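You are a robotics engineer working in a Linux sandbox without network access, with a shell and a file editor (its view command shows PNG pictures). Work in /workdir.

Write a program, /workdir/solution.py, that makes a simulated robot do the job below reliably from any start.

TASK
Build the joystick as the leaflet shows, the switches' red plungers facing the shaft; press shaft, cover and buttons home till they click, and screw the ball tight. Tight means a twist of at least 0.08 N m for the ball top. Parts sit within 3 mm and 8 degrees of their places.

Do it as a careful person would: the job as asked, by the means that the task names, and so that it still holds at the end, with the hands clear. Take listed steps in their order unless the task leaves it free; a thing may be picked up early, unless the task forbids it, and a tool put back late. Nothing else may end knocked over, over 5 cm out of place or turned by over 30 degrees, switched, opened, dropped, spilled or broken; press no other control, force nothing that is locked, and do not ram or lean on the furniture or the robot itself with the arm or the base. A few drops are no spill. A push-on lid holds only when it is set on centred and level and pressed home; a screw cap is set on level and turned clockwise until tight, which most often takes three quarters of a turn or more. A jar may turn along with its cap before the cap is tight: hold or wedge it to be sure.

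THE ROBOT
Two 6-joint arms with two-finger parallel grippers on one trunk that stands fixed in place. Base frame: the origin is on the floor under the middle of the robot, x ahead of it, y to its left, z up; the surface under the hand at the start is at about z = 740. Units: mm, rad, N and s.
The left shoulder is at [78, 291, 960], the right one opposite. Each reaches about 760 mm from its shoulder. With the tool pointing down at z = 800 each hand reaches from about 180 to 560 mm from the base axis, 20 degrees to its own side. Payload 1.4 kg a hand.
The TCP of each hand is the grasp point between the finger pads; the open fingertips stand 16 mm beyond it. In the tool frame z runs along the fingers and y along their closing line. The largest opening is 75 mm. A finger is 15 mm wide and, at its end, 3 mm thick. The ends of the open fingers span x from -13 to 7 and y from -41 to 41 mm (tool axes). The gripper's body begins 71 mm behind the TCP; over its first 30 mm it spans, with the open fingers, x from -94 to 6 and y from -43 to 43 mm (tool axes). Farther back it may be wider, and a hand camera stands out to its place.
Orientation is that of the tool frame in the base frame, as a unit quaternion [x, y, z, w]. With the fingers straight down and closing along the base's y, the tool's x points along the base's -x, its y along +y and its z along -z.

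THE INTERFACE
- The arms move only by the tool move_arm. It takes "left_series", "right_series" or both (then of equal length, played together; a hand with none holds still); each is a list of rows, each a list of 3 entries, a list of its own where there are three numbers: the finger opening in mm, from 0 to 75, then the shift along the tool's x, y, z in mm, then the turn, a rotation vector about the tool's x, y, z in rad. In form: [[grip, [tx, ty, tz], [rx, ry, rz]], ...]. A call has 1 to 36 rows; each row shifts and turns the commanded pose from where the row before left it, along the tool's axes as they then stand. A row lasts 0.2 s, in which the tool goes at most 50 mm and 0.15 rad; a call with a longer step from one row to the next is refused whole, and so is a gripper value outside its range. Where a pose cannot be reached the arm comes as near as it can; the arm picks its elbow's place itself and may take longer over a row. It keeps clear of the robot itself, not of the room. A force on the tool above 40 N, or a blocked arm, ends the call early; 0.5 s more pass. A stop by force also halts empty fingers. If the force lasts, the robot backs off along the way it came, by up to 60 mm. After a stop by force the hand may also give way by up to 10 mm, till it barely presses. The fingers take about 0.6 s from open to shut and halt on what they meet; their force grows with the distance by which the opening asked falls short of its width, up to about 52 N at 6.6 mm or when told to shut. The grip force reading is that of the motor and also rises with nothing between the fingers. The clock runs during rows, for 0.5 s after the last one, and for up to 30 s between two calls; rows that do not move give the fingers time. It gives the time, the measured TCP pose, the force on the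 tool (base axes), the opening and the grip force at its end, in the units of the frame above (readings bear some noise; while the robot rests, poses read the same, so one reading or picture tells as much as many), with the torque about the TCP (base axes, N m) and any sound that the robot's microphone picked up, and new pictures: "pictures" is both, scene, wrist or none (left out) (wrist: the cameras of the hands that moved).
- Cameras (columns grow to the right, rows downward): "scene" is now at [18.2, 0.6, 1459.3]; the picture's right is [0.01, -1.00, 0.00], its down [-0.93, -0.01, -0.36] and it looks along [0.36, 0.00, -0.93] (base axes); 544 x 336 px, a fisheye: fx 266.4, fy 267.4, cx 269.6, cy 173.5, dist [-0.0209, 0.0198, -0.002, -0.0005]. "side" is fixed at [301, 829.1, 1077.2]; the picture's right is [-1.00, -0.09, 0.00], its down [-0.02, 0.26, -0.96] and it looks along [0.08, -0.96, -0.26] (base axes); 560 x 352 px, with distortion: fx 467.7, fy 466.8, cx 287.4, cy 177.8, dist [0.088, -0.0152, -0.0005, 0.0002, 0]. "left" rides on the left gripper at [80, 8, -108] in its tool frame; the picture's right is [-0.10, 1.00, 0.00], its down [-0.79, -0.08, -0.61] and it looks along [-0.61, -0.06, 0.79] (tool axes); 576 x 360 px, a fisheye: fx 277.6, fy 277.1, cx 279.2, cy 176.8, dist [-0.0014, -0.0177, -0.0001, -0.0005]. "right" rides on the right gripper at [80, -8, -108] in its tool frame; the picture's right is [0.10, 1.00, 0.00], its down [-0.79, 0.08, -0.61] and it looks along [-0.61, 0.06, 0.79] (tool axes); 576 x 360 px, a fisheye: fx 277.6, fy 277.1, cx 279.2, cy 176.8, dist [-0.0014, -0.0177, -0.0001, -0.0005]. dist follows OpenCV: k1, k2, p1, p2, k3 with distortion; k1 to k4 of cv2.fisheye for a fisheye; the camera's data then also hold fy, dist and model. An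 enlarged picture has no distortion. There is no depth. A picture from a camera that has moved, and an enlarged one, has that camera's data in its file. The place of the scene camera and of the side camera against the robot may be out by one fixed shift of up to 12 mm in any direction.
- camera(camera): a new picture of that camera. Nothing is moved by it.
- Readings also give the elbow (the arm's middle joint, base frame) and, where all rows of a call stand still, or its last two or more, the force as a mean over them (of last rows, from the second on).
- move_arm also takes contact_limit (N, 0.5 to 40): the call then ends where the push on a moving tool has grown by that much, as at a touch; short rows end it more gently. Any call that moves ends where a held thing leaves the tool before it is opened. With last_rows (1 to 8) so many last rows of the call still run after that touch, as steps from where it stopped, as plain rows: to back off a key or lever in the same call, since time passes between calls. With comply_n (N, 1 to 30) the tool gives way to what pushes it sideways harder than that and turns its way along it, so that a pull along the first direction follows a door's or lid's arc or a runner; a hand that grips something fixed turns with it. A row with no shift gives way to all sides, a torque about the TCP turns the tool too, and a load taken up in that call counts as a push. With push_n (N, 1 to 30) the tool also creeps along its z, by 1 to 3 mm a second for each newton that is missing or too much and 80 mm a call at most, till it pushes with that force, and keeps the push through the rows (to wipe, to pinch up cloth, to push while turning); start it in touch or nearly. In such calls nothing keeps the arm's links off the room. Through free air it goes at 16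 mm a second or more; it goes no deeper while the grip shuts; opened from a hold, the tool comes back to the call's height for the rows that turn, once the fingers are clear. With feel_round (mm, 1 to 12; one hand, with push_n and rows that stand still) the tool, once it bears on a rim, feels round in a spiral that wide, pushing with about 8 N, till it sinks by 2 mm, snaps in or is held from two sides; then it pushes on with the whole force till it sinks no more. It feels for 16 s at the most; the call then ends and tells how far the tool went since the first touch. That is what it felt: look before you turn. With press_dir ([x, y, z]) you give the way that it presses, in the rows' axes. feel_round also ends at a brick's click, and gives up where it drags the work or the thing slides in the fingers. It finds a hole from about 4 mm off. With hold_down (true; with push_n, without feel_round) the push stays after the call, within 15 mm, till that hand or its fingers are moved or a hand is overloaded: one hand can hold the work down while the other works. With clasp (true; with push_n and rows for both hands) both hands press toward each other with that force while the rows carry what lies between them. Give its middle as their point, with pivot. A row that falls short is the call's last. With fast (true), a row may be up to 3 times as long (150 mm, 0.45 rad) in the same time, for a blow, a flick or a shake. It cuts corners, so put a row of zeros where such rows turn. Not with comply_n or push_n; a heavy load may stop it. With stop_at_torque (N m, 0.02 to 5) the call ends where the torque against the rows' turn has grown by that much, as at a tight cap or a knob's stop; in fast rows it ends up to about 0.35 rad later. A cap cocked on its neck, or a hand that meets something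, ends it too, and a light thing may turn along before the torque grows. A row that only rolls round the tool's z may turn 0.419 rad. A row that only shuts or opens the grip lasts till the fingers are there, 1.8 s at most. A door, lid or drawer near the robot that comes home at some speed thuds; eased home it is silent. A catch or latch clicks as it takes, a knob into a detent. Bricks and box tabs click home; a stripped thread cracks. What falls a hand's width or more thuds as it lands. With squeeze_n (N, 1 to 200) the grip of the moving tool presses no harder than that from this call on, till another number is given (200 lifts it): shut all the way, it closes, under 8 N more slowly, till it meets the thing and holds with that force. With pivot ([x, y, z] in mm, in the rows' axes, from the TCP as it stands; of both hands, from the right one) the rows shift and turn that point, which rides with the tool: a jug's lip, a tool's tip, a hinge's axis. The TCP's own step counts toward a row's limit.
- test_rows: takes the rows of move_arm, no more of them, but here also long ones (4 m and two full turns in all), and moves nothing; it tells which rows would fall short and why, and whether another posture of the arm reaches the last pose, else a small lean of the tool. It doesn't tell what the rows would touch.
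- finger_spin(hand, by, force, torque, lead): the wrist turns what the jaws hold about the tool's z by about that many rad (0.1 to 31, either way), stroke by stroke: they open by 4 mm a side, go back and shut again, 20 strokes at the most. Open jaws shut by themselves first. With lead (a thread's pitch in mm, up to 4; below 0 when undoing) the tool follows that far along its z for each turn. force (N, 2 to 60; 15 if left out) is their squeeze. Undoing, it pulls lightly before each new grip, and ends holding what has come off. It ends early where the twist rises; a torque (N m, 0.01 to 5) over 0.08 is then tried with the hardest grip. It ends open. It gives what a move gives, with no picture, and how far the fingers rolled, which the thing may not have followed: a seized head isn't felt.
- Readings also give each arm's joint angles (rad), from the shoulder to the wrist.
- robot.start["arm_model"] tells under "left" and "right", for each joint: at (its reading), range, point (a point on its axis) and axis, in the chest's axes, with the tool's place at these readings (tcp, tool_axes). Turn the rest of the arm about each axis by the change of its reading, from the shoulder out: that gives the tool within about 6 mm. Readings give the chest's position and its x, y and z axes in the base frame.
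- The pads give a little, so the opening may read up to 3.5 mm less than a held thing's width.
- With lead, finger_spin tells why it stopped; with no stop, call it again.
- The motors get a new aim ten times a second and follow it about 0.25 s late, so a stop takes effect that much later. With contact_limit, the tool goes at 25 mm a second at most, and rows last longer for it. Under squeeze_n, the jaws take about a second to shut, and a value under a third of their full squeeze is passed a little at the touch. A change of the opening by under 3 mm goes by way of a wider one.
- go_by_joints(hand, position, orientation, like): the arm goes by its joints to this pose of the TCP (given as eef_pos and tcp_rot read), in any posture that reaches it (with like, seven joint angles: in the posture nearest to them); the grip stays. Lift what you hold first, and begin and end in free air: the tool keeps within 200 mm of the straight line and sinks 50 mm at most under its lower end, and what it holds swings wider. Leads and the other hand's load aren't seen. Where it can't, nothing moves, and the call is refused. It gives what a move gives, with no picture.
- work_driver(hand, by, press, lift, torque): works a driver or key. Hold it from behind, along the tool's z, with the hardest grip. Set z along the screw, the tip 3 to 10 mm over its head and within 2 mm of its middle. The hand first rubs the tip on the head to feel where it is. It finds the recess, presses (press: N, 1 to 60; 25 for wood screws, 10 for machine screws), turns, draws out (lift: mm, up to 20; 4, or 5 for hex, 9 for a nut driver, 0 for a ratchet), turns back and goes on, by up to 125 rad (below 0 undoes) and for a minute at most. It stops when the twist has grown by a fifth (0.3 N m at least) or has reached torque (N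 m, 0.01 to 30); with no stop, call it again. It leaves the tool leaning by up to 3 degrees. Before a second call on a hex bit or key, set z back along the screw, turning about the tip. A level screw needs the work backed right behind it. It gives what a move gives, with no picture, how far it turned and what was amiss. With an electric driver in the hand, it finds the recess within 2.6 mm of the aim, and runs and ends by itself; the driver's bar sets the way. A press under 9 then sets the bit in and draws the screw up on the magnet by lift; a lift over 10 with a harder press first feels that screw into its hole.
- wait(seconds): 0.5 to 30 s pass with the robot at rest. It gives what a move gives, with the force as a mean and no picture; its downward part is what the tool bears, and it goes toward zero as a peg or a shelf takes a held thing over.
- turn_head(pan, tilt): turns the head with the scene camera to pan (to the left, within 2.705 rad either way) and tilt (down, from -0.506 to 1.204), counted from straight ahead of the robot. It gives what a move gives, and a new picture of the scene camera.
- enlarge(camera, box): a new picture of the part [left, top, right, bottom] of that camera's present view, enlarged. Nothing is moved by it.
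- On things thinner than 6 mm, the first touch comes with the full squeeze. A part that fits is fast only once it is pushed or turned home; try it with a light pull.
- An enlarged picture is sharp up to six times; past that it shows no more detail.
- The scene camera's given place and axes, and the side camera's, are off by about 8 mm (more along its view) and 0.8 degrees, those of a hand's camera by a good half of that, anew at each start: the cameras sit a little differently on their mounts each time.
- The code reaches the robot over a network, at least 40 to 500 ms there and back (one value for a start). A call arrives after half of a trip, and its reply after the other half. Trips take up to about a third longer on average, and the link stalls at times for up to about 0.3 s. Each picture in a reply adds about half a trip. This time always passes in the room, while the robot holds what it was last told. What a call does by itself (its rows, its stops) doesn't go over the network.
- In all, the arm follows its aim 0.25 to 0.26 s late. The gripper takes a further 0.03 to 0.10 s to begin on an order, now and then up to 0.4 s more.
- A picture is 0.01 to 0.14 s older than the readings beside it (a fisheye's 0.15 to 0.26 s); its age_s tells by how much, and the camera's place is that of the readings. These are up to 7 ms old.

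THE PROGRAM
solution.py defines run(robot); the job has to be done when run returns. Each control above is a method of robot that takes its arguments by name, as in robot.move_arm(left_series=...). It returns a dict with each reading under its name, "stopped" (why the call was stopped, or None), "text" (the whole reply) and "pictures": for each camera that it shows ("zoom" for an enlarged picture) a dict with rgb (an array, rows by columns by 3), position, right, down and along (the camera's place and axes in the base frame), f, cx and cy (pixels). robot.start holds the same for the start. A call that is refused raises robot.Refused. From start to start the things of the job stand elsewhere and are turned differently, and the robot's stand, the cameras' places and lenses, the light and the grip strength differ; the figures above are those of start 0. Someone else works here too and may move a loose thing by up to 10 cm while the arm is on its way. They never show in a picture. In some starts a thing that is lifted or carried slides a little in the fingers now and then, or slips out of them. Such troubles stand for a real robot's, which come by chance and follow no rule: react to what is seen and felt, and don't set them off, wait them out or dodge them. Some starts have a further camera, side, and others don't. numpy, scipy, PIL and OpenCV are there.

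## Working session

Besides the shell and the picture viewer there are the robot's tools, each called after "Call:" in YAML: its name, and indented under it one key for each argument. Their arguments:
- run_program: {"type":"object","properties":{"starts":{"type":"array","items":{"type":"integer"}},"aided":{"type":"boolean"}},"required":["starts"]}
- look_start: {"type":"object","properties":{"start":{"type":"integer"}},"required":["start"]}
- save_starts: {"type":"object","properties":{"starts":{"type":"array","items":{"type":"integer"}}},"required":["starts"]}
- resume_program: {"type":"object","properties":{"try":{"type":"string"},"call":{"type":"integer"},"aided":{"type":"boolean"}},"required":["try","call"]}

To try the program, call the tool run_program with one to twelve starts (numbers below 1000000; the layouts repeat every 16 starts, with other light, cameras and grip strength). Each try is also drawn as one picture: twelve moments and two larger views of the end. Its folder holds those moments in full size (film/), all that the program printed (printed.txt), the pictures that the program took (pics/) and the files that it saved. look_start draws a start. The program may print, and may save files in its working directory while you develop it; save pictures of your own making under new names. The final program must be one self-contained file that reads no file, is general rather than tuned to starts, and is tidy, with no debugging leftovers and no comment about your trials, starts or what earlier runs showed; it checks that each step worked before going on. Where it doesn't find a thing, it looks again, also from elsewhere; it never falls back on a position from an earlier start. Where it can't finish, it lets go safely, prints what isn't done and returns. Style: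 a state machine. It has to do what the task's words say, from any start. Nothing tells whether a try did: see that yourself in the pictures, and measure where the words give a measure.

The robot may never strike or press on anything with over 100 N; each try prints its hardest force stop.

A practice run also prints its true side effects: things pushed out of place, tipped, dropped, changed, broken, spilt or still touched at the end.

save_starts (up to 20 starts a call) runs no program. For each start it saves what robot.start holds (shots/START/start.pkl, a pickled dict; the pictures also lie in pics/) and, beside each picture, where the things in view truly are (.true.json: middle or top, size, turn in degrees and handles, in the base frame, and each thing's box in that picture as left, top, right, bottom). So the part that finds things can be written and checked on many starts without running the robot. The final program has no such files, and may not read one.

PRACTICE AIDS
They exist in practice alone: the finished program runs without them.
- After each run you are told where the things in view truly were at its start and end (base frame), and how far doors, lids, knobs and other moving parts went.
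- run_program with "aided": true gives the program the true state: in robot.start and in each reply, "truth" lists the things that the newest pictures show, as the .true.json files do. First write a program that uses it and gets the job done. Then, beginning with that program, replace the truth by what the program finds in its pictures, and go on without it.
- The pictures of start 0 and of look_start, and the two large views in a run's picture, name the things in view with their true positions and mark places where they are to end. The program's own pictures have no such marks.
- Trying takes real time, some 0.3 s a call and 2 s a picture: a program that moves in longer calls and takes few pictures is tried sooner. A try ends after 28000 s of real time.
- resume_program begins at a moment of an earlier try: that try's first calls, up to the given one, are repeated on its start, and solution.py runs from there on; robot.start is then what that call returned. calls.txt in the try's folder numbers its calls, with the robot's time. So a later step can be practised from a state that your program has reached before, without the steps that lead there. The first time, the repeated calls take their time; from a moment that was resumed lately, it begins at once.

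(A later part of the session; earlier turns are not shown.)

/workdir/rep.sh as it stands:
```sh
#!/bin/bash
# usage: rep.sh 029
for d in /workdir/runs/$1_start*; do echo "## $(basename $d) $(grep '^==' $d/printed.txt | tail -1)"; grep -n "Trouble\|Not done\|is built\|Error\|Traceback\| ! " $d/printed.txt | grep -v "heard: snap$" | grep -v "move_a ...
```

Call:
run_program:
  starts: [140,156,102,103,104,105,106,107,109,110,111,172]
  aided: true

```text
start 140: the program ran to its end; ended at 1364 s after 690 calls; force stops 0; side effects: none; picture: runs/038_start140/film.png
truly, at the start (base frame, mm): joystick base middle [587.0, 123.0, 756.0], turned 83.0 degrees; micro switch middle [427.0, 67.0, 745.0], turned 79.0 degrees; micro switch middle [471.0, 194.0, 745.0], turned -52.0 degrees; micro switch middle [380.0, 126.0, 745.0], turned -3.0 degrees; micro switch middle [511.0, -20.0, 745.0], turned -136.0 degrees; actuator ring middle [468.0, 135.0, 746.0], turned -129.0 degrees; dust sleeve middle [443.0, -127.0, 756.0], turned -105.0 degrees; steel shaft middle [670.0, 2.0, 791.0], turned -98.0 degrees; joystick cover middle [483.0, 341.0, 764.0], turned -64.0 degrees; fire button middle [373.0, 9.0, 754.0], turned 142.0 degrees; fire button middle [479.0, 39.0, 754.0], turned -73.0 degrees; ball top middle [606.0, 257.0, 757.0], turned 141.0 degrees; address label middle [613.0, 485.0, 815.0], turned -90.0 degrees
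truly, at the end (base frame, mm): joystick base middle [587.0, 125.0, 756.0], turned 77.0 degrees; micro switch middle [549.0, 137.0, 769.0], turned 78.0 degrees; micro switch middle [592.0, 121.0, 769.0], turned -103.0 degrees; micro switch middle [579.0, 150.0, 769.0], turned -13.0 degrees; micro switch middle [563.0, 107.0, 769.0], turned 167.0 degrees; actuator ring middle [571.0, 129.0, 770.0], turned -127.0 degrees; dust sleeve middle [571.0, 129.0, 817.0], turned -88.0 degrees; steel shaft middle [571.0, 129.0, 797.0], turned -103.0 degrees; joystick cover middle [587.0, 125.0, 777.0], turned 77.0 degrees; fire button middle [634.0, 137.0, 783.0], turned -51.0 degrees; fire button middle [625.0, 94.0, 783.0], turned 79.0 degrees; ball top middle [571.0, 129.0, 851.0], turned 143.0 degrees; brown mailer right front ear middle [397.0, 673.0, 741.0], turned to -0.0 degrees (shut 90.0, open 0.0); brown mailer right inner wall middle [474.0, 606.0, 741.0], turned to 0.0 degrees (shut 90.0, open 0.0); brown mailer right wall top middle [474.0, 635.0, 741.0], turned to 0.0 degrees (shut 90.0, open 0.0); brown mailer right outer wall middle [474.0, 665.0, 741.0], turned to -0.0 degrees (shut 90.0, open 0.0)
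truly, parts that move: brown mailer right front ear turns from 90 (shut) to 0 (open) degrees: -0 at the start, -0 to -0 on the way, -0 at the end; brown mailer right inner wall turns from 90 (shut) to 0 (open) degrees: 0 at the start, 0 to 0 on the way, 0 at the end; brown mailer right wall top turns from 90 (shut) to 0 (open) degrees: 0 at the start, 0 to 0 on the way, 0 at the end; brown mailer right outer wall turns from 90 (shut) to 0 (open) degrees: -0 at the start, -0 to -0 on the way, -0 at the end

start 156: the program ran to its end; ended at 1569 s after 718 calls; force stops 0; side effects: none; picture: runs/038_start156/film.png
truly, at the start (base frame, mm): joystick base middle [587.0, 123.0, 756.0], turned 83.0 degrees; micro switch middle [427.0, 67.0, 745.0], turned 79.0 degrees; micro switch middle [471.0, 194.0, 745.0], turned -52.0 degrees; micro switch middle [380.0, 125.0, 745.0], turned -3.0 degrees; micro switch middle [511.0, -21.0, 745.0], turned -136.0 degrees; actuator ring middle [468.0, 135.0, 746.0], turned -129.0 degrees; dust sleeve middle [443.0, -127.0, 756.0], turned -105.0 degrees; steel shaft middle [670.0, 2.0, 791.0], turned -98.0 degrees; joystick cover middle [483.0, 340.0, 764.0], turned -64.0 degrees; fire button middle [373.0, 9.0, 754.0], turned 142.0 degrees; fire button middle [479.0, 38.0, 754.0], turned -73.0 degrees; ball top middle [606.0, 257.0, 757.0], turned 141.0 degrees; parts holder middle [666.0, -25.0, 748.0], turned -98.0 degrees
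truly, at the end (base frame, mm): joystick base middle [592.0, 124.0, 756.0], turned 71.0 degrees; micro switch middle [556.0, 139.0, 769.0], turned 72.0 degrees; micro switch middle [598.0, 119.0, 769.0], turned -109.0 degrees; micro switch middle [587.0, 149.0, 769.0], turned -19.0 degrees; micro switch middle [567.0, 108.0, 769.0], turned 161.0 degrees; actuator ring middle [576.0, 129.0, 770.0], turned -134.0 degrees; dust sleeve middle [576.0, 129.0, 817.0], turned -95.0 degrees; steel shaft middle [577.0, 129.0, 797.0], turned -111.0 degrees; joystick cover middle [592.0, 124.0, 777.0], turned 71.0 degrees; fire button middle [641.0, 130.0, 783.0], turned -59.0 degrees; fire button middle [626.0, 88.0, 783.0], turned 72.0 degrees; ball top middle [577.0, 129.0, 851.0], turned 56.0 degrees; brown mailer right front ear middle [397.0, 673.0, 741.0], turned to -0.0 degrees (shut 90.0, open 0.0); brown mailer right inner wall middle [474.0, 606.0, 741.0], turned to 0.0 degrees (shut 90.0, open 0.0); brown mailer right wall top middle [474.0, 635.0, 741.0], turned to 0.0 degrees (shut 90.0, open 0.0); brown mailer right outer wall middle [474.0, 665.0, 741.0], turned to -0.0 degrees (shut 90.0, open 0.0)
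truly, parts that move: brown mailer right front ear turns from 90 (shut) to 0 (open) degrees: -0 at the start, -0 to -0 on the way, -0 at the end; brown mailer right inner wall turns from 90 (shut) to 0 (open) degrees: 0 at the start, 0 to 0 on the way, 0 at the end; brown mailer right wall top turns from 90 (shut) to 0 (open) degrees: 0 at the start, 0 to 0 on the way, 0 at the end; brown mailer right outer wall turns from 90 (shut) to 0 (open) degrees: -0 at the start, -0 to -0 on the way, -0 at the end

start 102: the program ran to its end; ended at 1270 s after 584 calls; force stops 0; side effects: none; picture: runs/038_start102/film.png
truly, at the start (base frame, mm): joystick base middle [431.0, -20.0, 756.0], turned -90.0 degrees; micro switch middle [289.0, -136.0, 745.0], turned 0.0 degrees; micro switch middle [447.0, -104.0, 745.0], turned -115.0 degrees; micro switch middle [278.0, -26.0, 745.0], turned 73.0 degrees; micro switch middle [323.0, -247.0, 745.0], turned 172.0 degrees; actuator ring middle [354.0, -188.0, 746.0], turned -7.0 degrees; dust sleeve middle [567.0, -278.0, 756.0], turned 57.0 degrees; steel shaft middle [554.0, -156.0, 791.0], turned -77.0 degrees; joystick cover middle [517.0, 131.0, 764.0], turned -1.0 degrees; fire button middle [370.0, 105.0, 754.0], turned 106.0 degrees; fire button middle [274.0, 149.0, 754.0], turned 106.0 degrees; ball top middle [565.0, -31.0, 757.0], turned -20.0 degrees; parts holder middle [560.0, -183.0, 748.0], turned -77.0 degrees; address label middle [513.0, 335.0, 815.0], turned -90.0 degrees; label feeder middle [557.0, 335.0, 777.0], turned -90.0 degrees
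truly, at the end (base frame, mm): joystick base middle [436.0, -7.0, 756.0], turned -96.0 degrees; micro switch middle [429.0, -3.0, 769.0], turned 84.0 degrees; micro switch middle [474.0, -14.0, 769.0], turned -96.0 degrees; micro switch middle [457.0, 14.0, 769.0], turned -6.0 degrees; micro switch middle [446.0, -31.0, 769.0], turned 174.0 degrees; actuator ring middle [451.0, -8.0, 770.0], turned -89.0 degrees; dust sleeve middle [452.0, -8.0, 817.0], turned -67.0 degrees; steel shaft middle [452.0, -9.0, 797.0], turned 85.0 degrees; joystick cover middle [436.0, -7.0, 777.0], turned -96.0 degrees; fire button middle [394.0, 19.0, 783.0], turned 56.0 degrees; fire button middle [390.0, -24.0, 783.0], turned -19.0 degrees; ball top middle [452.0, -9.0, 851.0], turned 4.0 degrees; brown mailer right front ear middle [297.0, 523.0, 741.0], turned to -0.0 degrees (shut 90.0, open 0.0); brown mailer right inner wall middle [374.0, 456.0, 741.0], turned to 0.0 degrees (shut 90.0, open 0.0); brown mailer right wall top middle [374.0, 485.0, 741.0], turned to 0.0 degrees (shut 90.0, open 0.0); brown mailer right outer wall middle [374.0, 515.0, 741.0], turned to -0.0 degrees (shut 90.0, open 0.0)
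truly, parts that move: brown mailer right front ear turns from 90 (shut) to 0 (open) degrees: -0 at the start, -0 to -0 on the way, -0 at the end; brown mailer right inner wall turns from 90 (shut) to 0 (open) degrees: 0 at the start, 0 to 0 on the way, 0 at the end; brown mailer right wall top turns from 90 (shut) to 0 (open) degrees: 0 at the start, 0 to 0 on the way, 0 at the end; brown mailer right outer wall turns from 90 (shut) to 0 (open) degrees: -0 at the start, -0 to -0 on the way, -0 at the end

start 103: the program ran to its end; ended at 318 s after 166 calls; force stops 0; side effects: none; picture: runs/038_start103/film.png
truly, at the start (base frame, mm): joystick base middle [454.0, 36.0, 756.0], turned -92.0 degrees; micro switch middle [583.0, -10.0, 745.0], turned -131.0 degrees; micro switch middle [325.0, -8.0, 745.0], turned -25.0 degrees; micro switch middle [467.0, -217.0, 745.0], turned -125.0 degrees; micro switch middle [373.0, -181.0, 745.0], turned 24.0 degrees; actuator ring middle [380.0, 177.0, 746.0], turned -121.0 degrees; dust sleeve middle [342.0, -67.0, 756.0], turned -47.0 degrees; steel shaft middle [548.0, -89.0, 791.0], turned -121.0 degrees; joystick cover middle [501.0, 220.0, 764.0], turned -34.0 degrees; fire button middle [303.0, 126.0, 754.0], turned 140.0 degrees; fire button middle [342.0, 244.0, 754.0], turned -61.0 degrees; ball top middle [629.0, -163.0, 757.0], turned -177.0 degrees; parts holder middle [535.0, -112.0, 748.0], turned -121.0 degrees; address label middle [563.0, 385.0, 815.0], turned -90.0 degrees; label feeder middle [607.0, 385.0, 777.0], turned -90.0 degrees
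truly, at the end (base frame, mm): joystick base middle [454.0, 36.0, 756.0], turned -92.0 degrees; micro switch middle [608.0, -72.0, 745.0], turned -131.0 degrees; micro switch middle [448.0, 39.0, 769.0], turned 88.0 degrees; micro switch middle [466.0, 13.0, 769.0], turned 178.0 degrees; micro switch middle [493.0, 32.0, 769.0], turned -92.0 degrees; actuator ring middle [380.0, 177.0, 746.0], turned -121.0 degrees; dust sleeve middle [342.0, -67.0, 756.0], turned -47.0 degrees; steel shaft middle [548.0, -89.0, 791.0], turned -121.0 degrees; joystick cover middle [501.0, 220.0, 764.0], turned -34.0 degrees; fire button middle [303.0, 126.0, 754.0], turned 140.0 degrees; fire button middle [342.0, 244.0, 754.0], turned -61.0 degrees; ball top middle [629.0, -163.0, 757.0], turned -177.0 degrees; brown mailer right front ear middle [347.0, 573.0, 741.0], turned to -0.0 degrees (shut 90.0, open 0.0); brown mailer right inner wall middle [424.0, 506.0, 741.0], turned to 0.0 degrees (shut 90.0, open 0.0); brown mailer right wall top middle [424.0, 535.0, 741.0], turned to 0.0 degrees (shut 90.0, open 0.0); brown mailer right outer wall middle [424.0, 565.0, 741.0], turned to -0.0 degrees (shut 90.0, open 0.0)
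truly, parts that move: brown mailer right front ear turns from 90 (shut) to 0 (open) degrees: -0 at the start, -0 to -0 on the way, -0 at the end; brown mailer right inner wall turns from 90 (shut) to 0 (open) degrees: 0 at the start, 0 to 0 on the way, 0 at the end; brown mailer right wall top turns from 90 (shut) to 0 (open) degrees: 0 at the start, 0 to 0 on the way, 0 at the end; brown mailer right outer wall turns from 90 (shut) to 0 (open) degrees: -0 at the start, -0 to -0 on the way, -0 at the end

start 104: the program ran to its end; ended at 1390 s after 674 calls; force stops 0; side effects: none; picture: runs/038_start104/film.png
truly, at the start (base frame, mm): joystick base middle [429.0, 2.0, 756.0], turned -85.0 degrees; micro switch middle [326.0, 1.0, 745.0], turned 117.0 degrees; micro switch middle [291.0, -123.0, 745.0], turned -107.0 degrees; micro switch middle [293.0, -184.0, 745.0], turned -25.0 degrees; micro switch middle [562.0, -68.0, 745.0], turned -127.0 degrees; actuator ring middle [579.0, -238.0, 746.0], turned -102.0 degrees; dust sleeve middle [298.0, 79.0, 756.0], turned -128.0 degrees; steel shaft middle [485.0, -167.0, 791.0], turned -74.0 degrees; joystick cover middle [471.0, 155.0, 764.0], turned 19.0 degrees; fire button middle [361.0, -124.0, 754.0], turned -71.0 degrees; fire button middle [336.0, 186.0, 754.0], turned -76.0 degrees; ball top middle [583.0, 20.0, 757.0], turned 131.0 degrees; parts holder middle [492.0, -193.0, 748.0], turned -74.0 degrees; address label middle [513.0, 335.0, 815.0], turned -90.0 degrees; leaflet middle [734.0, -17.0, 873.0], turned -87.0 degrees; label feeder middle [557.0, 335.0, 777.0], turned -90.0 degrees
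truly, at the end (base frame, mm): joystick base middle [440.0, 17.0, 756.0], turned -103.0 degrees; micro switch middle [477.0, 5.0, 769.0], turned -103.0 degrees; micro switch middle [448.0, -8.0, 769.0], turned 167.0 degrees; micro switch middle [434.0, 21.0, 769.0], turned 77.0 degrees; micro switch middle [464.0, 35.0, 769.0], turned -13.0 degrees; actuator ring middle [456.0, 13.0, 770.0], turned -98.0 degrees; dust sleeve middle [456.0, 13.0, 817.0], turned -33.0 degrees; steel shaft middle [455.0, 13.0, 797.0], turned -104.0 degrees; joystick cover middle [440.0, 17.0, 777.0], turned -103.0 degrees; fire button middle [402.0, 48.0, 783.0], turned -173.0 degrees; fire button middle [392.0, 5.0, 783.0], turned -57.0 degrees; ball top middle [455.0, 13.0, 851.0], turned 28.0 degrees; brown mailer right front ear middle [297.0, 523.0, 741.0], turned to -0.0 degrees (shut 90.0, open 0.0); brown mailer right inner wall middle [374.0, 456.0, 741.0], turned to 0.0 degrees (shut 90.0, open 0.0); brown mailer right wall top middle [374.0, 485.0, 741.0], turned to 0.0 degrees (shut 90.0, open 0.0); brown mailer right outer wall middle [374.0, 515.0, 741.0], turned to -0.0 degrees (shut 90.0, open 0.0)
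truly, parts that move: brown mailer right front ear turns from 90 (shut) to 0 (open) degrees: -0 at the start, -0 to -0 on the way, -0 at the end; brown mailer right inner wall turns from 90 (shut) to 0 (open) degrees: 0 at the start, 0 to 0 on the way, 0 at the end; brown mailer right wall top turns from 90 (shut) to 0 (open) degrees: 0 at the start, 0 to 0 on the way, 0 at the end; brown mailer right outer wall turns from 90 (shut) to 0 (open) degrees: -0 at the start, -0 to -0 on the way, -0 at the end

start 105: the program ran to its end; ended at 1368 s after 659 calls; force stops 0; side effects: none; picture: runs/038_start105/film.png
truly, at the start (base frame, mm): joystick base middle [451.0, 96.0, 756.0], turned -90.0 degrees; micro switch middle [307.0, -82.0, 745.0], turned 2.0 degrees; micro switch middle [550.0, 40.0, 745.0], turned -106.0 degrees; micro switch middle [241.0, -130.0, 745.0], turned 62.0 degrees; micro switch middle [272.0, 136.0, 745.0], turned 49.0 degrees; actuator ring middle [503.0, -89.0, 746.0], turned 137.0 degrees; dust sleeve middle [369.0, -13.0, 756.0], turned -8.0 degrees; steel shaft middle [440.0, -10.0, 791.0], turned -89.0 degrees; joystick cover middle [432.0, 249.0, 764.0], turned 117.0 degrees; fire button middle [308.0, 215.0, 754.0], turned -9.0 degrees; fire button middle [344.0, 138.0, 754.0], turned -30.0 degrees; ball top middle [246.0, -31.0, 757.0], turned 107.0 degrees; address label middle [463.0, 435.0, 815.0], turned -90.0 degrees; parts holder middle [441.0, -37.0, 748.0], turned -89.0 degrees; label feeder middle [507.0, 435.0, 777.0], turned -90.0 degrees; brown mailer right inner wall middle [324.0, 556.0, 741.0], turned to 0.0 degrees (shut 90.0, open 0.0)
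truly, at the end (base frame, mm): joystick base middle [453.0, 98.0, 756.0], turned -95.0 degrees; micro switch middle [464.0, 74.0, 769.0], turned 175.0 degrees; micro switch middle [491.0, 92.0, 769.0], turned -95.0 degrees; micro switch middle [474.0, 119.0, 769.0], turned -5.0 degrees; micro switch middle [446.0, 102.0, 769.0], turned 85.0 degrees; actuator ring middle [469.0, 97.0, 770.0], turned 165.0 degrees; dust sleeve middle [469.0, 97.0, 817.0], turned -56.0 degrees; steel shaft middle [469.0, 96.0, 797.0], turned 84.0 degrees; joystick cover middle [453.0, 98.0, 777.0], turned -95.0 degrees; fire button middle [408.0, 79.0, 783.0], turned -27.0 degrees; fire button middle [411.0, 123.0, 783.0], turned -48.0 degrees; ball top middle [469.0, 96.0, 851.0], turned 89.0 degrees; address label middle [463.0, 435.0, 815.0], turned -90.0 degrees; brown mailer right inner wall middle [324.0, 556.0, 741.0], turned to 0.0 degrees (shut 90.0, open 0.0); brown mailer right wall top middle [324.0, 585.0, 741.0], turned to 0.0 degrees (shut 90.0, open 0.0); brown mailer right front ear middle [247.0, 623.0, 741.0], turned to -0.0 degrees (shut 90.0, open 0.0)
truly, parts that move: brown mailer right inner wall turns from 90 (shut) to 0 (open) degrees: 0 at the start, 0 to 0 on the way, 0 at the end; brown mailer right wall top turns from 90 (shut) to 0 (open) degrees: 0 at the start, 0 to 0 on the way, 0 at the end; brown mailer right front ear turns from 90 (shut) to 0 (open) degrees: -0 at the start, -0 to -0 on the way, -0 at the end

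start 106: the program ran to its end; ended at 1322 s after 562 calls; force stops 0; side effects: none; picture: runs/038_start106/film.png
truly, at the start (base frame, mm): joystick base middle [481.0, 80.0, 756.0], turned -90.0 degrees; micro switch middle [344.0, -93.0, 745.0], turned 88.0 degrees; micro switch middle [386.0, 43.0, 745.0], turned -81.0 degrees; micro switch middle [378.0, 220.0, 745.0], turned -89.0 degrees; micro switch middle [330.0, 76.0, 745.0], turned 56.0 degrees; actuator ring middle [557.0, -25.0, 746.0], turned 46.0 degrees; dust sleeve middle [307.0, -13.0, 756.0], turned -13.0 degrees; steel shaft middle [490.0, -20.0, 791.0], turned -120.0 degrees; joystick cover middle [597.0, 275.0, 764.0], turned -161.0 degrees; fire button middle [484.0, 271.0, 754.0], turned -141.0 degrees; fire button middle [601.0, 74.0, 754.0], turned -130.0 degrees; ball top middle [387.0, -13.0, 757.0], turned 5.0 degrees; parts holder middle [477.0, -43.0, 748.0], turned -120.0 degrees; address label middle [563.0, 435.0, 815.0], turned -90.0 degrees; brown mailer right inner wall middle [424.0, 556.0, 741.0], turned to 0.0 degrees (shut 90.0, open 0.0); label feeder middle [607.0, 435.0, 777.0], turned -90.0 degrees
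truly, at the end (base frame, mm): joystick base middle [483.0, 85.0, 756.0], turned -92.0 degrees; micro switch middle [502.0, 108.0, 769.0], turned -2.0 degrees; micro switch middle [521.0, 81.0, 769.0], turned -92.0 degrees; micro switch middle [495.0, 63.0, 769.0], turned 178.0 degrees; micro switch middle [476.0, 88.0, 769.0], turned 88.0 degrees; actuator ring middle [499.0, 85.0, 770.0], turned 59.0 degrees; dust sleeve middle [498.0, 85.0, 817.0], turned -89.0 degrees; steel shaft middle [499.0, 85.0, 797.0], turned -91.0 degrees; joystick cover middle [483.0, 85.0, 777.0], turned -92.0 degrees; fire button middle [438.0, 65.0, 783.0], turned 111.0 degrees; fire button middle [439.0, 109.0, 783.0], turned -117.0 degrees; ball top middle [499.0, 85.0, 851.0], turned -17.0 degrees; brown mailer right front ear middle [347.0, 623.0, 741.0], turned to -0.0 degrees (shut 90.0, open 0.0); brown mailer right inner wall middle [424.0, 556.0, 741.0], turned to 0.0 degrees (shut 90.0, open 0.0); brown mailer right wall top middle [424.0, 585.0, 741.0], turned to 0.0 degrees (shut 90.0, open 0.0); brown mailer right outer wall middle [424.0, 615.0, 741.0], turned to -0.0 degrees (shut 90.0, open 0.0)
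truly, parts that move: brown mailer right inner wall turns from 90 (shut) to 0 (open) degrees: 0 at the start, 0 to 0 on the way, 0 at the end; brown mailer right front ear turns from 90 (shut) to 0 (open) degrees: -0 at the start, -0 to -0 on the way, -0 at the end; brown mailer right wall top turns from 90 (shut) to 0 (open) degrees: 0 at the start, 0 to 0 on the way, 0 at the end; brown mailer right outer wall turns from 90 (shut) to 0 (open) degrees: -0 at the start, -0 to -0 on the way, -0 at the end

start 107: the program ran to its end; ended at 1648 s after 720 calls; force stops 0; side effects: none; picture: runs/038_start107/film.png
truly, at the start (base frame, mm): joystick base middle [516.0, 20.0, 756.0], turned -93.0 degrees; micro switch middle [370.0, -37.0, 745.0], turned -141.0 degrees; micro switch middle [388.0, 50.0, 745.0], turned 163.0 degrees; micro switch middle [574.0, -122.0, 745.0], turned 102.0 degrees; micro switch middle [297.0, 173.0, 745.0], turned 110.0 degrees; actuator ring middle [410.0, -136.0, 746.0], turned -15.0 degrees; dust sleeve middle [325.0, -157.0, 756.0], turned 30.0 degrees; steel shaft middle [479.0, -109.0, 791.0], turned -97.0 degrees; joystick cover middle [424.0, 240.0, 764.0], turned 108.0 degrees; fire button middle [502.0, 139.0, 754.0], turned 117.0 degrees; fire button middle [267.0, 273.0, 754.0], turned 68.0 degrees; ball top middle [578.0, -179.0, 757.0], turned -163.0 degrees; parts holder middle [476.0, -136.0, 748.0], turned -97.0 degrees; address label middle [513.0, 385.0, 815.0], turned -90.0 degrees; label feeder middle [557.0, 385.0, 777.0], turned -90.0 degrees; brown mailer right inner wall middle [374.0, 506.0, 741.0], turned to 0.0 degrees (shut 90.0, open 0.0)
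truly, at the end (base frame, mm): joystick base middle [518.0, 25.0, 756.0], turned -102.0 degrees; micro switch middle [527.0, 0.0, 769.0], turned 168.0 degrees; micro switch middle [556.0, 14.0, 769.0], turned -102.0 degrees; micro switch middle [542.0, 43.0, 769.0], turned -12.0 degrees; micro switch middle [512.0, 29.0, 769.0], turned 78.0 degrees; actuator ring middle [534.0, 22.0, 770.0], turned -12.0 degrees; dust sleeve middle [534.0, 21.0, 817.0], turned 43.0 degrees; steel shaft middle [534.0, 21.0, 797.0], turned -102.0 degrees; joystick cover middle [518.0, 25.0, 777.0], turned -102.0 degrees; fire button middle [480.0, 55.0, 783.0], turned 93.0 degrees; fire button middle [471.0, 12.0, 783.0], turned -63.0 degrees; ball top middle [534.0, 21.0, 851.0], turned -130.0 degrees; brown mailer right front ear middle [297.0, 573.0, 741.0], turned to -0.0 degrees (shut 90.0, open 0.0); brown mailer right inner wall middle [374.0, 506.0, 741.0], turned to 0.0 degrees (shut 90.0, open 0.0); brown mailer right wall top middle [374.0, 535.0, 741.0], turned to 0.0 degrees (shut 90.0, open 0.0); brown mailer right outer wall middle [374.0, 565.0, 741.0], turned to -0.0 degrees (shut 90.0, open 0.0)
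truly, parts that move: brown mailer right inner wall turns from 90 (shut) to 0 (open) degrees: 0 at the start, 0 to 0 on the way, 0 at the end; brown mailer right front ear turns from 90 (shut) to 0 (open) degrees: -0 at the start, -0 to -0 on the way, -0 at the end; brown mailer right wall top turns from 90 (shut) to 0 (open) degrees: 0 at the start, 0 to 0 on the way, 0 at the end; brown mailer right outer wall turns from 90 (shut) to 0 (open) degrees: -0 at the start, -0 to -0 on the way, -0 at the end

start 109: the program ran to its end; ended at 1268 s after 597 calls; force stops 0; side effects: none; picture: runs/038_start109/film.png
truly, at the start (base frame, mm): joystick base middle [409.0, -49.0, 756.0], turned -90.0 degrees; micro switch middle [548.0, -267.0, 745.0], turned -133.0 degrees; micro switch middle [385.0, -163.0, 745.0], turned 138.0 degrees; micro switch middle [303.0, 166.0, 745.0], turned -70.0 degrees; micro switch middle [512.0, 20.0, 745.0], turned 149.0 degrees; actuator ring middle [421.0, -309.0, 746.0], turned -77.0 degrees; dust sleeve middle [341.0, 52.0, 756.0], turned 167.0 degrees; steel shaft middle [475.0, -147.0, 791.0], turned -82.0 degrees; joystick cover middle [481.0, 123.0, 764.0], turned -180.0 degrees; fire button middle [305.0, -148.0, 754.0], turned 129.0 degrees; fire button middle [291.0, -50.0, 754.0], turned -82.0 degrees; ball top middle [539.0, -43.0, 757.0], turned 173.0 degrees; parts holder middle [478.0, -174.0, 748.0], turned -82.0 degrees; address label middle [513.0, 285.0, 815.0], turned -90.0 degrees; label feeder middle [557.0, 285.0, 777.0], turned -90.0 degrees; brown mailer right inner wall middle [374.0, 406.0, 741.0], turned to 0.0 degrees (shut 90.0, open 0.0)
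truly, at the end (base frame, mm): joystick base middle [401.0, -42.0, 756.0], turned -101.0 degrees; micro switch middle [439.0, -52.0, 769.0], turned -101.0 degrees; micro switch middle [395.0, -38.0, 769.0], turned 78.0 degrees; micro switch middle [410.0, -67.0, 769.0], turned 168.0 degrees; micro switch middle [424.0, -24.0, 769.0], turned -11.0 degrees; actuator ring middle [417.0, -45.0, 770.0], turned 1.0 degrees; dust sleeve middle [417.0, -45.0, 817.0], turned 139.0 degrees; steel shaft middle [417.0, -45.0, 797.0], turned -101.0 degrees; joystick cover middle [401.0, -42.0, 777.0], turned -101.0 degrees; fire button middle [354.0, -55.0, 783.0], turned 118.0 degrees; fire button middle [362.0, -12.0, 783.0], turned -139.0 degrees; ball top middle [417.0, -45.0, 851.0], turned 115.0 degrees; brown mailer right front ear middle [297.0, 473.0, 741.0], turned to -0.0 degrees (shut 90.0, open 0.0); brown mailer right wall top middle [374.0, 435.0, 741.0], turned to 0.0 degrees (shut 90.0, open 0.0); brown mailer right inner wall middle [374.0, 406.0, 741.0], turned to 0.0 degrees (shut 90.0, open 0.0); brown mailer right outer wall middle [374.0, 465.0, 741.0], turned to -0.0 degrees (shut 90.0, open 0.0)
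truly, parts that move: brown mailer right inner wall turns from 90 (shut) to 0 (open) degrees: 0 at the start, 0 to 0 on the way, 0 at the end; brown mailer right front ear turns from 90 (shut) to 0 (open) degrees: -0 at the start, -0 to -0 on the way, -0 at the end; brown mailer right wall top turns from 90 (shut) to 0 (open) degrees: 0 at the start, 0 to 0 on the way, 0 at the end; brown mailer right outer wall turns from 90 (shut) to 0 (open) degrees: -0 at the start, -0 to -0 on the way, -0 at the end

start 110: the program ran to its end; ended at 1505 s after 780 calls; force stops 0; side effects: none; picture: runs/038_start110/film.png
truly, at the start (base frame, mm): joystick base middle [351.0, -59.0, 756.0], turned -2.0 degrees; micro switch middle [232.0, -16.0, 745.0], turned 99.0 degrees; micro switch middle [249.0, -185.0, 745.0], turned -93.0 degrees; micro switch middle [488.0, -149.0, 745.0], turned 30.0 degrees; micro switch middle [229.0, 47.0, 745.0], turned -122.0 degrees; actuator ring middle [431.0, -156.0, 746.0], turned -113.0 degrees; dust sleeve middle [386.0, 272.0, 756.0], turned -147.0 degrees; steel shaft middle [442.0, -31.0, 791.0], turned -87.0 degrees; joystick cover middle [467.0, 144.0, 764.0], turned 65.0 degrees; fire button middle [286.0, 126.0, 754.0], turned 59.0 degrees; fire button middle [293.0, 358.0, 754.0], turned 101.0 degrees; ball top middle [530.0, -49.0, 757.0], turned -104.0 degrees; address label middle [463.0, 435.0, 815.0], turned -90.0 degrees; parts holder middle [443.0, -58.0, 748.0], turned -87.0 degrees; label feeder middle [507.0, 435.0, 777.0], turned -90.0 degrees; leaflet middle [695.0, 101.0, 873.0], turned -98.0 degrees
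truly, at the end (base frame, mm): joystick base middle [345.0, -57.0, 756.0], turned -6.0 degrees; micro switch middle [325.0, -36.0, 769.0], turned 84.0 degrees; micro switch middle [342.0, -63.0, 769.0], turned 174.0 degrees; micro switch middle [352.0, -19.0, 769.0], turned -6.0 degrees; micro switch middle [369.0, -46.0, 769.0], turned -96.0 degrees; actuator ring middle [347.0, -41.0, 770.0], turned -88.0 degrees; dust sleeve middle [347.0, -41.0, 817.0], turned -122.0 degrees; steel shaft middle [347.0, -41.0, 797.0], turned -7.0 degrees; joystick cover middle [345.0, -57.0, 777.0], turned -6.0 degrees; fire button middle [362.0, -103.0, 783.0], turned 129.0 degrees; fire button middle [319.0, -98.0, 783.0], turned -68.0 degrees; ball top middle [347.0, -41.0, 851.0], turned -49.0 degrees; address label middle [463.0, 435.0, 815.0], turned -90.0 degrees; brown mailer right inner wall middle [324.0, 556.0, 741.0], turned to 0.0 degrees (shut 90.0, open 0.0); brown mailer right wall top middle [324.0, 585.0, 741.0], turned to 0.0 degrees (shut 90.0, open 0.0); brown mailer right front ear middle [247.0, 623.0, 741.0], turned to -0.0 degrees (shut 90.0, open 0.0)
truly, parts that move: brown mailer right inner wall turns from 90 (shut) to 0 (open) degrees: 0 at the start, 0 to 0 on the way, 0 at the end; brown mailer right wall top turns from 90 (shut) to 0 (open) degrees: 0 at the start, 0 to 0 on the way, 0 at the end; brown mailer right front ear turns from 90 (shut) to 0 (open) degrees: -0 at the start, -0 to -0 on the way, -0 at the end

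start 111: the program ran to its end; ended at 1249 s after 597 calls; force stops 0; side effects: none; picture: runs/038_start111/film.png
truly, at the start (base frame, mm): joystick base middle [379.0, -34.0, 756.0], turned -87.0 degrees; micro switch middle [379.0, -148.0, 745.0], turned -103.0 degrees; micro switch middle [486.0, -71.0, 745.0], turned 65.0 degrees; micro switch middle [317.0, -137.0, 745.0], turned 104.0 degrees; micro switch middle [324.0, -198.0, 745.0], turned -12.0 degrees; actuator ring middle [219.0, -4.0, 746.0], turned 117.0 degrees; dust sleeve middle [216.0, -61.0, 756.0], turned -10.0 degrees; steel shaft middle [457.0, -161.0, 791.0], turned -85.0 degrees; joystick cover middle [359.0, 104.0, 764.0], turned -74.0 degrees; fire button middle [299.0, -276.0, 754.0], turned -172.0 degrees; fire button middle [330.0, 283.0, 754.0], turned -43.0 degrees; ball top middle [488.0, 96.0, 757.0], turned 54.0 degrees; parts holder middle [459.0, -188.0, 748.0], turned -85.0 degrees; address label middle [463.0, 335.0, 815.0], turned -90.0 degrees; leaflet middle [666.0, 12.0, 873.0], turned -85.0 degrees; label feeder middle [507.0, 335.0, 777.0], turned -90.0 degrees
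truly, at the end (base frame, mm): joystick base middle [378.0, -28.0, 756.0], turned -92.0 degrees; micro switch middle [390.0, -51.0, 769.0], turned 178.0 degrees; micro switch middle [397.0, -6.0, 769.0], turned -2.0 degrees; micro switch middle [371.0, -25.0, 769.0], turned 88.0 degrees; micro switch middle [417.0, -32.0, 769.0], turned -92.0 degrees; actuator ring middle [394.0, -28.0, 770.0], turned 84.0 degrees; dust sleeve middle [394.0, -29.0, 817.0], turned -43.0 degrees; steel shaft middle [394.0, -29.0, 797.0], turned -2.0 degrees; joystick cover middle [378.0, -28.0, 777.0], turned -92.0 degrees; fire button middle [333.0, -49.0, 783.0], turned -145.0 degrees; fire button middle [335.0, -5.0, 783.0], turned -31.0 degrees; ball top middle [394.0, -29.0, 851.0], turned 37.0 degrees; brown mailer right front ear middle [247.0, 523.0, 741.0], turned to -0.0 degrees (shut 90.0, open 0.0); brown mailer right inner wall middle [324.0, 456.0, 741.0], turned to 0.0 degrees (shut 90.0, open 0.0); brown mailer right wall top middle [324.0, 485.0, 741.0], turned to 0.0 degrees (shut 90.0, open 0.0); brown mailer right outer wall middle [324.0, 515.0, 741.0], turned to -0.0 degrees (shut 90.0, open 0.0)
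truly, parts that move: brown mailer right front ear turns from 90 (shut) to 0 (open) degrees: -0 at the start, -0 to -0 on the way, -0 at the end; brown mailer right inner wall turns from 90 (shut) to 0 (open) degrees: 0 at the start, 0 to 0 on the way, 0 at the end; brown mailer right wall top turns from 90 (shut) to 0 (open) degrees: 0 at the start, 0 to 0 on the way, 0 at the end; brown mailer right outer wall turns from 90 (shut) to 0 (open) degrees: -0 at the start, -0 to -0 on the way, -0 at the end

start 172: the program ran to its end; ended at 1498 s after 724 calls; force stops 0; side effects: none; picture: runs/038_start172/film.png
truly, at the start (base frame, mm): joystick base middle [587.0, 123.0, 756.0], turned 83.0 degrees; micro switch middle [427.0, 67.0, 745.0], turned 79.0 degrees; micro switch middle [471.0, 194.0, 745.0], turned -52.0 degrees; micro switch middle [380.0, 126.0, 745.0], turned -3.0 degrees; micro switch middle [511.0, -20.0, 745.0], turned -136.0 degrees; actuator ring middle [468.0, 135.0, 746.0], turned -129.0 degrees; dust sleeve middle [443.0, -127.0, 756.0], turned -105.0 degrees; steel shaft middle [670.0, 2.0, 791.0], turned -98.0 degrees; joystick cover middle [483.0, 341.0, 764.0], turned -64.0 degrees; fire button middle [373.0, 9.0, 754.0], turned 142.0 degrees; fire button middle [479.0, 39.0, 754.0], turned -73.0 degrees; ball top middle [606.0, 257.0, 757.0], turned 141.0 degrees; parts holder middle [666.0, -25.0, 748.0], turned -98.0 degrees; address label middle [613.0, 485.0, 815.0], turned -90.0 degrees
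truly, at the end (base frame, mm): joystick base middle [588.0, 123.0, 756.0], turned 70.0 degrees; micro switch middle [553.0, 139.0, 769.0], turned 70.0 degrees; micro switch middle [593.0, 118.0, 769.0], turned -110.0 degrees; micro switch middle [584.0, 149.0, 769.0], turned -20.0 degrees; micro switch middle [563.0, 108.0, 769.0], turned 160.0 degrees; actuator ring middle [573.0, 129.0, 770.0], turned -132.0 degrees; dust sleeve middle [573.0, 129.0, 817.0], turned -95.0 degrees; steel shaft middle [573.0, 128.0, 797.0], turned -111.0 degrees; joystick cover middle [588.0, 123.0, 777.0], turned 70.0 degrees; fire button middle [637.0, 128.0, 783.0], turned -58.0 degrees; fire button middle [622.0, 87.0, 783.0], turned 71.0 degrees; ball top middle [573.0, 128.0, 851.0], turned 56.0 degrees; brown mailer right front ear middle [397.0, 673.0, 741.0], turned to -0.0 degrees (shut 90.0, open 0.0); brown mailer right inner wall middle [474.0, 606.0, 741.0], turned to 0.0 degrees (shut 90.0, open 0.0); brown mailer right wall top middle [474.0, 635.0, 741.0], turned to 0.0 degrees (shut 90.0, open 0.0); brown mailer right outer wall middle [474.0, 665.0, 741.0], turned to -0.0 degrees (shut 90.0, open 0.0)
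truly, parts that move: brown mailer right front ear turns from 90 (shut) to 0 (open) degrees: -0 at the start, -0 to -0 on the way, -0 at the end; brown mailer right inner wall turns from 90 (shut) to 0 (open) degrees: 0 at the start, 0 to 0 on the way, 0 at the end; brown mailer right wall top turns from 90 (shut) to 0 (open) degrees: 0 at the start, 0 to 0 on the way, 0 at the end; brown mailer right outer wall turns from 90 (shut) to 0 (open) degrees: -0 at the start, -0 to -0 on the way, -0 at the end
```

```bash
cd /workdir; ./rep.sh 038 60; tail -40 runs/038_start103/printed.txt; wc -l src/*.py
```

```text
## 038_start102 == finish call 582 clock 1260 real 2323
429:The joystick is built.
## 038_start103 == finish call 166 clock 317 real 684
106:Trouble in fetch: the switch is not where it was
114:Trouble in choose: no hand can bring the switch to its place
122:Trouble in choose: no hand can bring the switch to its place
130:Trouble in choose: no hand can bring the switch to its place
138:Trouble in choose: no hand can bring the switch to its place
146:Trouble in choose: no hand can bring the switch to its place
154:Trouble in choose: no hand can bring the switch to its place
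157:Not done: switch 4, shaft, ring, cover, button 1, button 2, sleeve, ball
## 038_start104 == finish call 672 clock 1379 real 2558
416:Trouble in fetch: the ball stands otherwise than was planned for
421:Trouble in fetch: the ball is not where it was
432:Trouble in fetch: the ball stands otherwise than was planned for
514:The joystick is built.
## 038_start105 == finish call 657 clock 1358 real 2494
191:Trouble in fetch: the ring is not where it was
459:The joystick is built.
## 038_start106 == finish call 560 clock 1313 real 2409
432:The joystick is built.
## 038_start107 == finish call 718 clock 1633 real 2663
341:Trouble in fetch: the sleeve is not where it was
471:The joystick is built.
## 038_start109 == finish call 595 clock 1259 real 2330
415:The joystick is built.
## 038_start110 == finish call 778 clock 1493 real 2592
105:Trouble in fetch: the switch is not where it was
437:The joystick is built.
## 038_start111 == finish call 595 clock 1239 real 2384
430:The joystick is built.
## 038_start140 == finish call 687 clock 1347 real 2460
24:Trouble in align: a pose is out of reach
487:The joystick is built.
## 038_start156 == finish call 716 clock 1552 real 2701
150:Trouble in fetch: the fingers do not get round the shaft
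547:The joystick is built.
## 038_start172 == finish call 722 clock 1482 real 2649
547:The joystick is built.
== look_around call 138 clock 262 real 515
== sight call 138 clock 262 real 515
== choose call 138 clock 262 real 515
Trouble in choose: no hand can bring the switch to its place
== recover call 138 clock 262 real 526
   T ('k base', 454, 36, 756, -92, 0) ('switch', 608, -72, 745, -131, 0) ('switch', 448, 39, 769, 88, 0) ('switch', 466, 13, 769, 178, 0) ('switch', 493, 32, 769, -92, 0) ('r ring', 380, 177, 746, -121, 0) ('sleeve', 342, -67, 756, -47, 0) (' shaft', 548, -89, 791, -121, 0) (' cover', 501, 220, 764, -34, 0) ('button', 303, 126, 754, 140, 0) ('button', 342, 244, 754, -61, 0) ('ll top', 629, -163, 757, -177, 0)
== survey call 138 clock 262 real 526
145 survey []
== look_around call 145 clock 276 real 554
== sight call 145 clock 276 real 554
== choose call 145 clock 276 real 554
Trouble in choose: no hand can bring the switch to its place
== recover call 145 clock 276 real 560
   T ('k base', 454, 36, 756, -92, 0) ('switch', 608, -72, 745, -131, 0) ('switch', 448, 39, 769, 88, 0) ('switch', 466, 13, 769, 178, 0) ('switch', 493, 32, 769, -92, 0) ('r ring', 380, 177, 746, -121, 0) ('sleeve', 342, -67, 756, -47, 0) (' shaft', 548, -89, 791, -121, 0) (' cover', 501, 220, 764, -34, 0) ('button', 303, 126, 754, 140, 0) ('button', 342, 244, 754, -61, 0) ('ll top', 629, -163, 757, -177, 0)
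== survey call 145 clock 276 real 560
152 survey []
== look_around call 152 clock 288 real 598
== sight call 152 clock 288 real 598
== choose call 152 clock 288 real 598
Trouble in choose: no hand can bring the switch to its place
== recover call 152 clock 288 real 614
   T ('k base', 454, 36, 756, -92, 0) ('switch', 608, -72, 745, -131, 0) ('switch', 448, 39, 769, 88, 0) ('switch', 466, 13, 769, 178, 0) ('switch', 493, 32, 769, -92, 0) ('r ring', 380, 177, 746, -121, 0) ('sleeve', 342, -67, 756, -47, 0) (' shaft', 548, -89, 791, -121, 0) (' cover', 501, 220, 764, -34, 0) ('button', 303, 126, 754, 140, 0) ('button', 342, 244, 754, -61, 0) ('ll top', 629, -163, 757, -177, 0)
== survey call 152 clock 288 real 614
159 survey []
== look_around call 159 clock 303 real 649
== sight call 159 clock 303 real 649
== choose call 159 clock 303 real 649
Trouble in choose: no hand can bring the switch to its place
== recover call 159 clock 303 real 654
   T ('k base', 454, 36, 756, -92, 0) ('switch', 608, -72, 745, -131, 0) ('switch', 448, 39, 769, 88, 0) ('switch', 466, 13, 769, 178, 0) ('switch', 493, 32, 769, -92, 0) ('r ring', 380, 177, 746, -121, 0) ('sleeve', 342, -67, 756, -47, 0) (' shaft', 548, -89, 791, -121, 0) (' cover', 501, 220, 764, -34, 0) ('button', 303, 126, 754, 140, 0) ('button', 342, 244, 754, -61, 0) ('ll top', 629, -163, 757, -177, 0)
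== survey call 159 clock 303 real 654
166 survey []
== look_around call 166 clock 317 real 676
== sight call 166 clock 317 real 676
== choose call 166 clock 317 real 676
Trouble in choose: no hand can bring the switch to its place
== give_up call 166 clock 317 real 684
== finish call 166 clock 317 real 684
Not done: switch 4, shaft, ring, cover, button 1, button 2, sleeve, ball
                                                                                                                                                                                                                                                                                                                                                                                                                                                                                                                                                                                                                                                                                                                                                                                                                                                                                                                                                                                                                                                                                                                                                                                                                                                                                                                                                                                                                                                                                                                                                                                                                                                                                                                                                                                                                                                                                                                                                                                                                                                                                                   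                                                                                                                                                                                                                                                                                                                                                                                                                                                                                                                                                                                                                                                                                                                                                                                                                                                                                                                                                                                                                     
   238 src/a_geom.py
   130 src/b_kin.py
   181 src/c_parts.py
   261 src/d_vision.py
   284 src/e_world.py
   297 src/f_plan.py
   254 src/g_arm.py
   103 src/h_eyes.py
   550 src/i_job.py
  2298 total
```

```bash
cd /workdir; ls
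```

```text
__pycache__
an1.py
an2.py
an3.py
an4.py
an5.py
an6.py
an7.py
an8.py
an9.py
b1.py
b2.py
build.sh
bundle.py
cal1.py
cal2.pkl
cal2.py
cal3.pkl
cal3.py
cal4.py
cal5.py
cal6.pkl
cal6.py
cal7.py
cal8.py
cal9.pkl
cal9.py
dev.py
dev0.py
dump.py
ed.py
exp_a.py
exp_arm.py
final.sh
final_v1.py
go.py
go0.py
head.txt
hooks.py
kin.py
kin0.py
ld1.py
ld2.py
ld3.py
ld4.py
lib0.py
lib1.py
mont.py
pics
pl1.py
pl2.py
rep.sh
runs
shots
solution.py
src
src_v1
src_v2
src_v3
start0
sv1.py
sv2.py
sv3.py
sv4.py
sv5.py
sv6.py
t1.py
t2.py
t3.py
tail.txt
```

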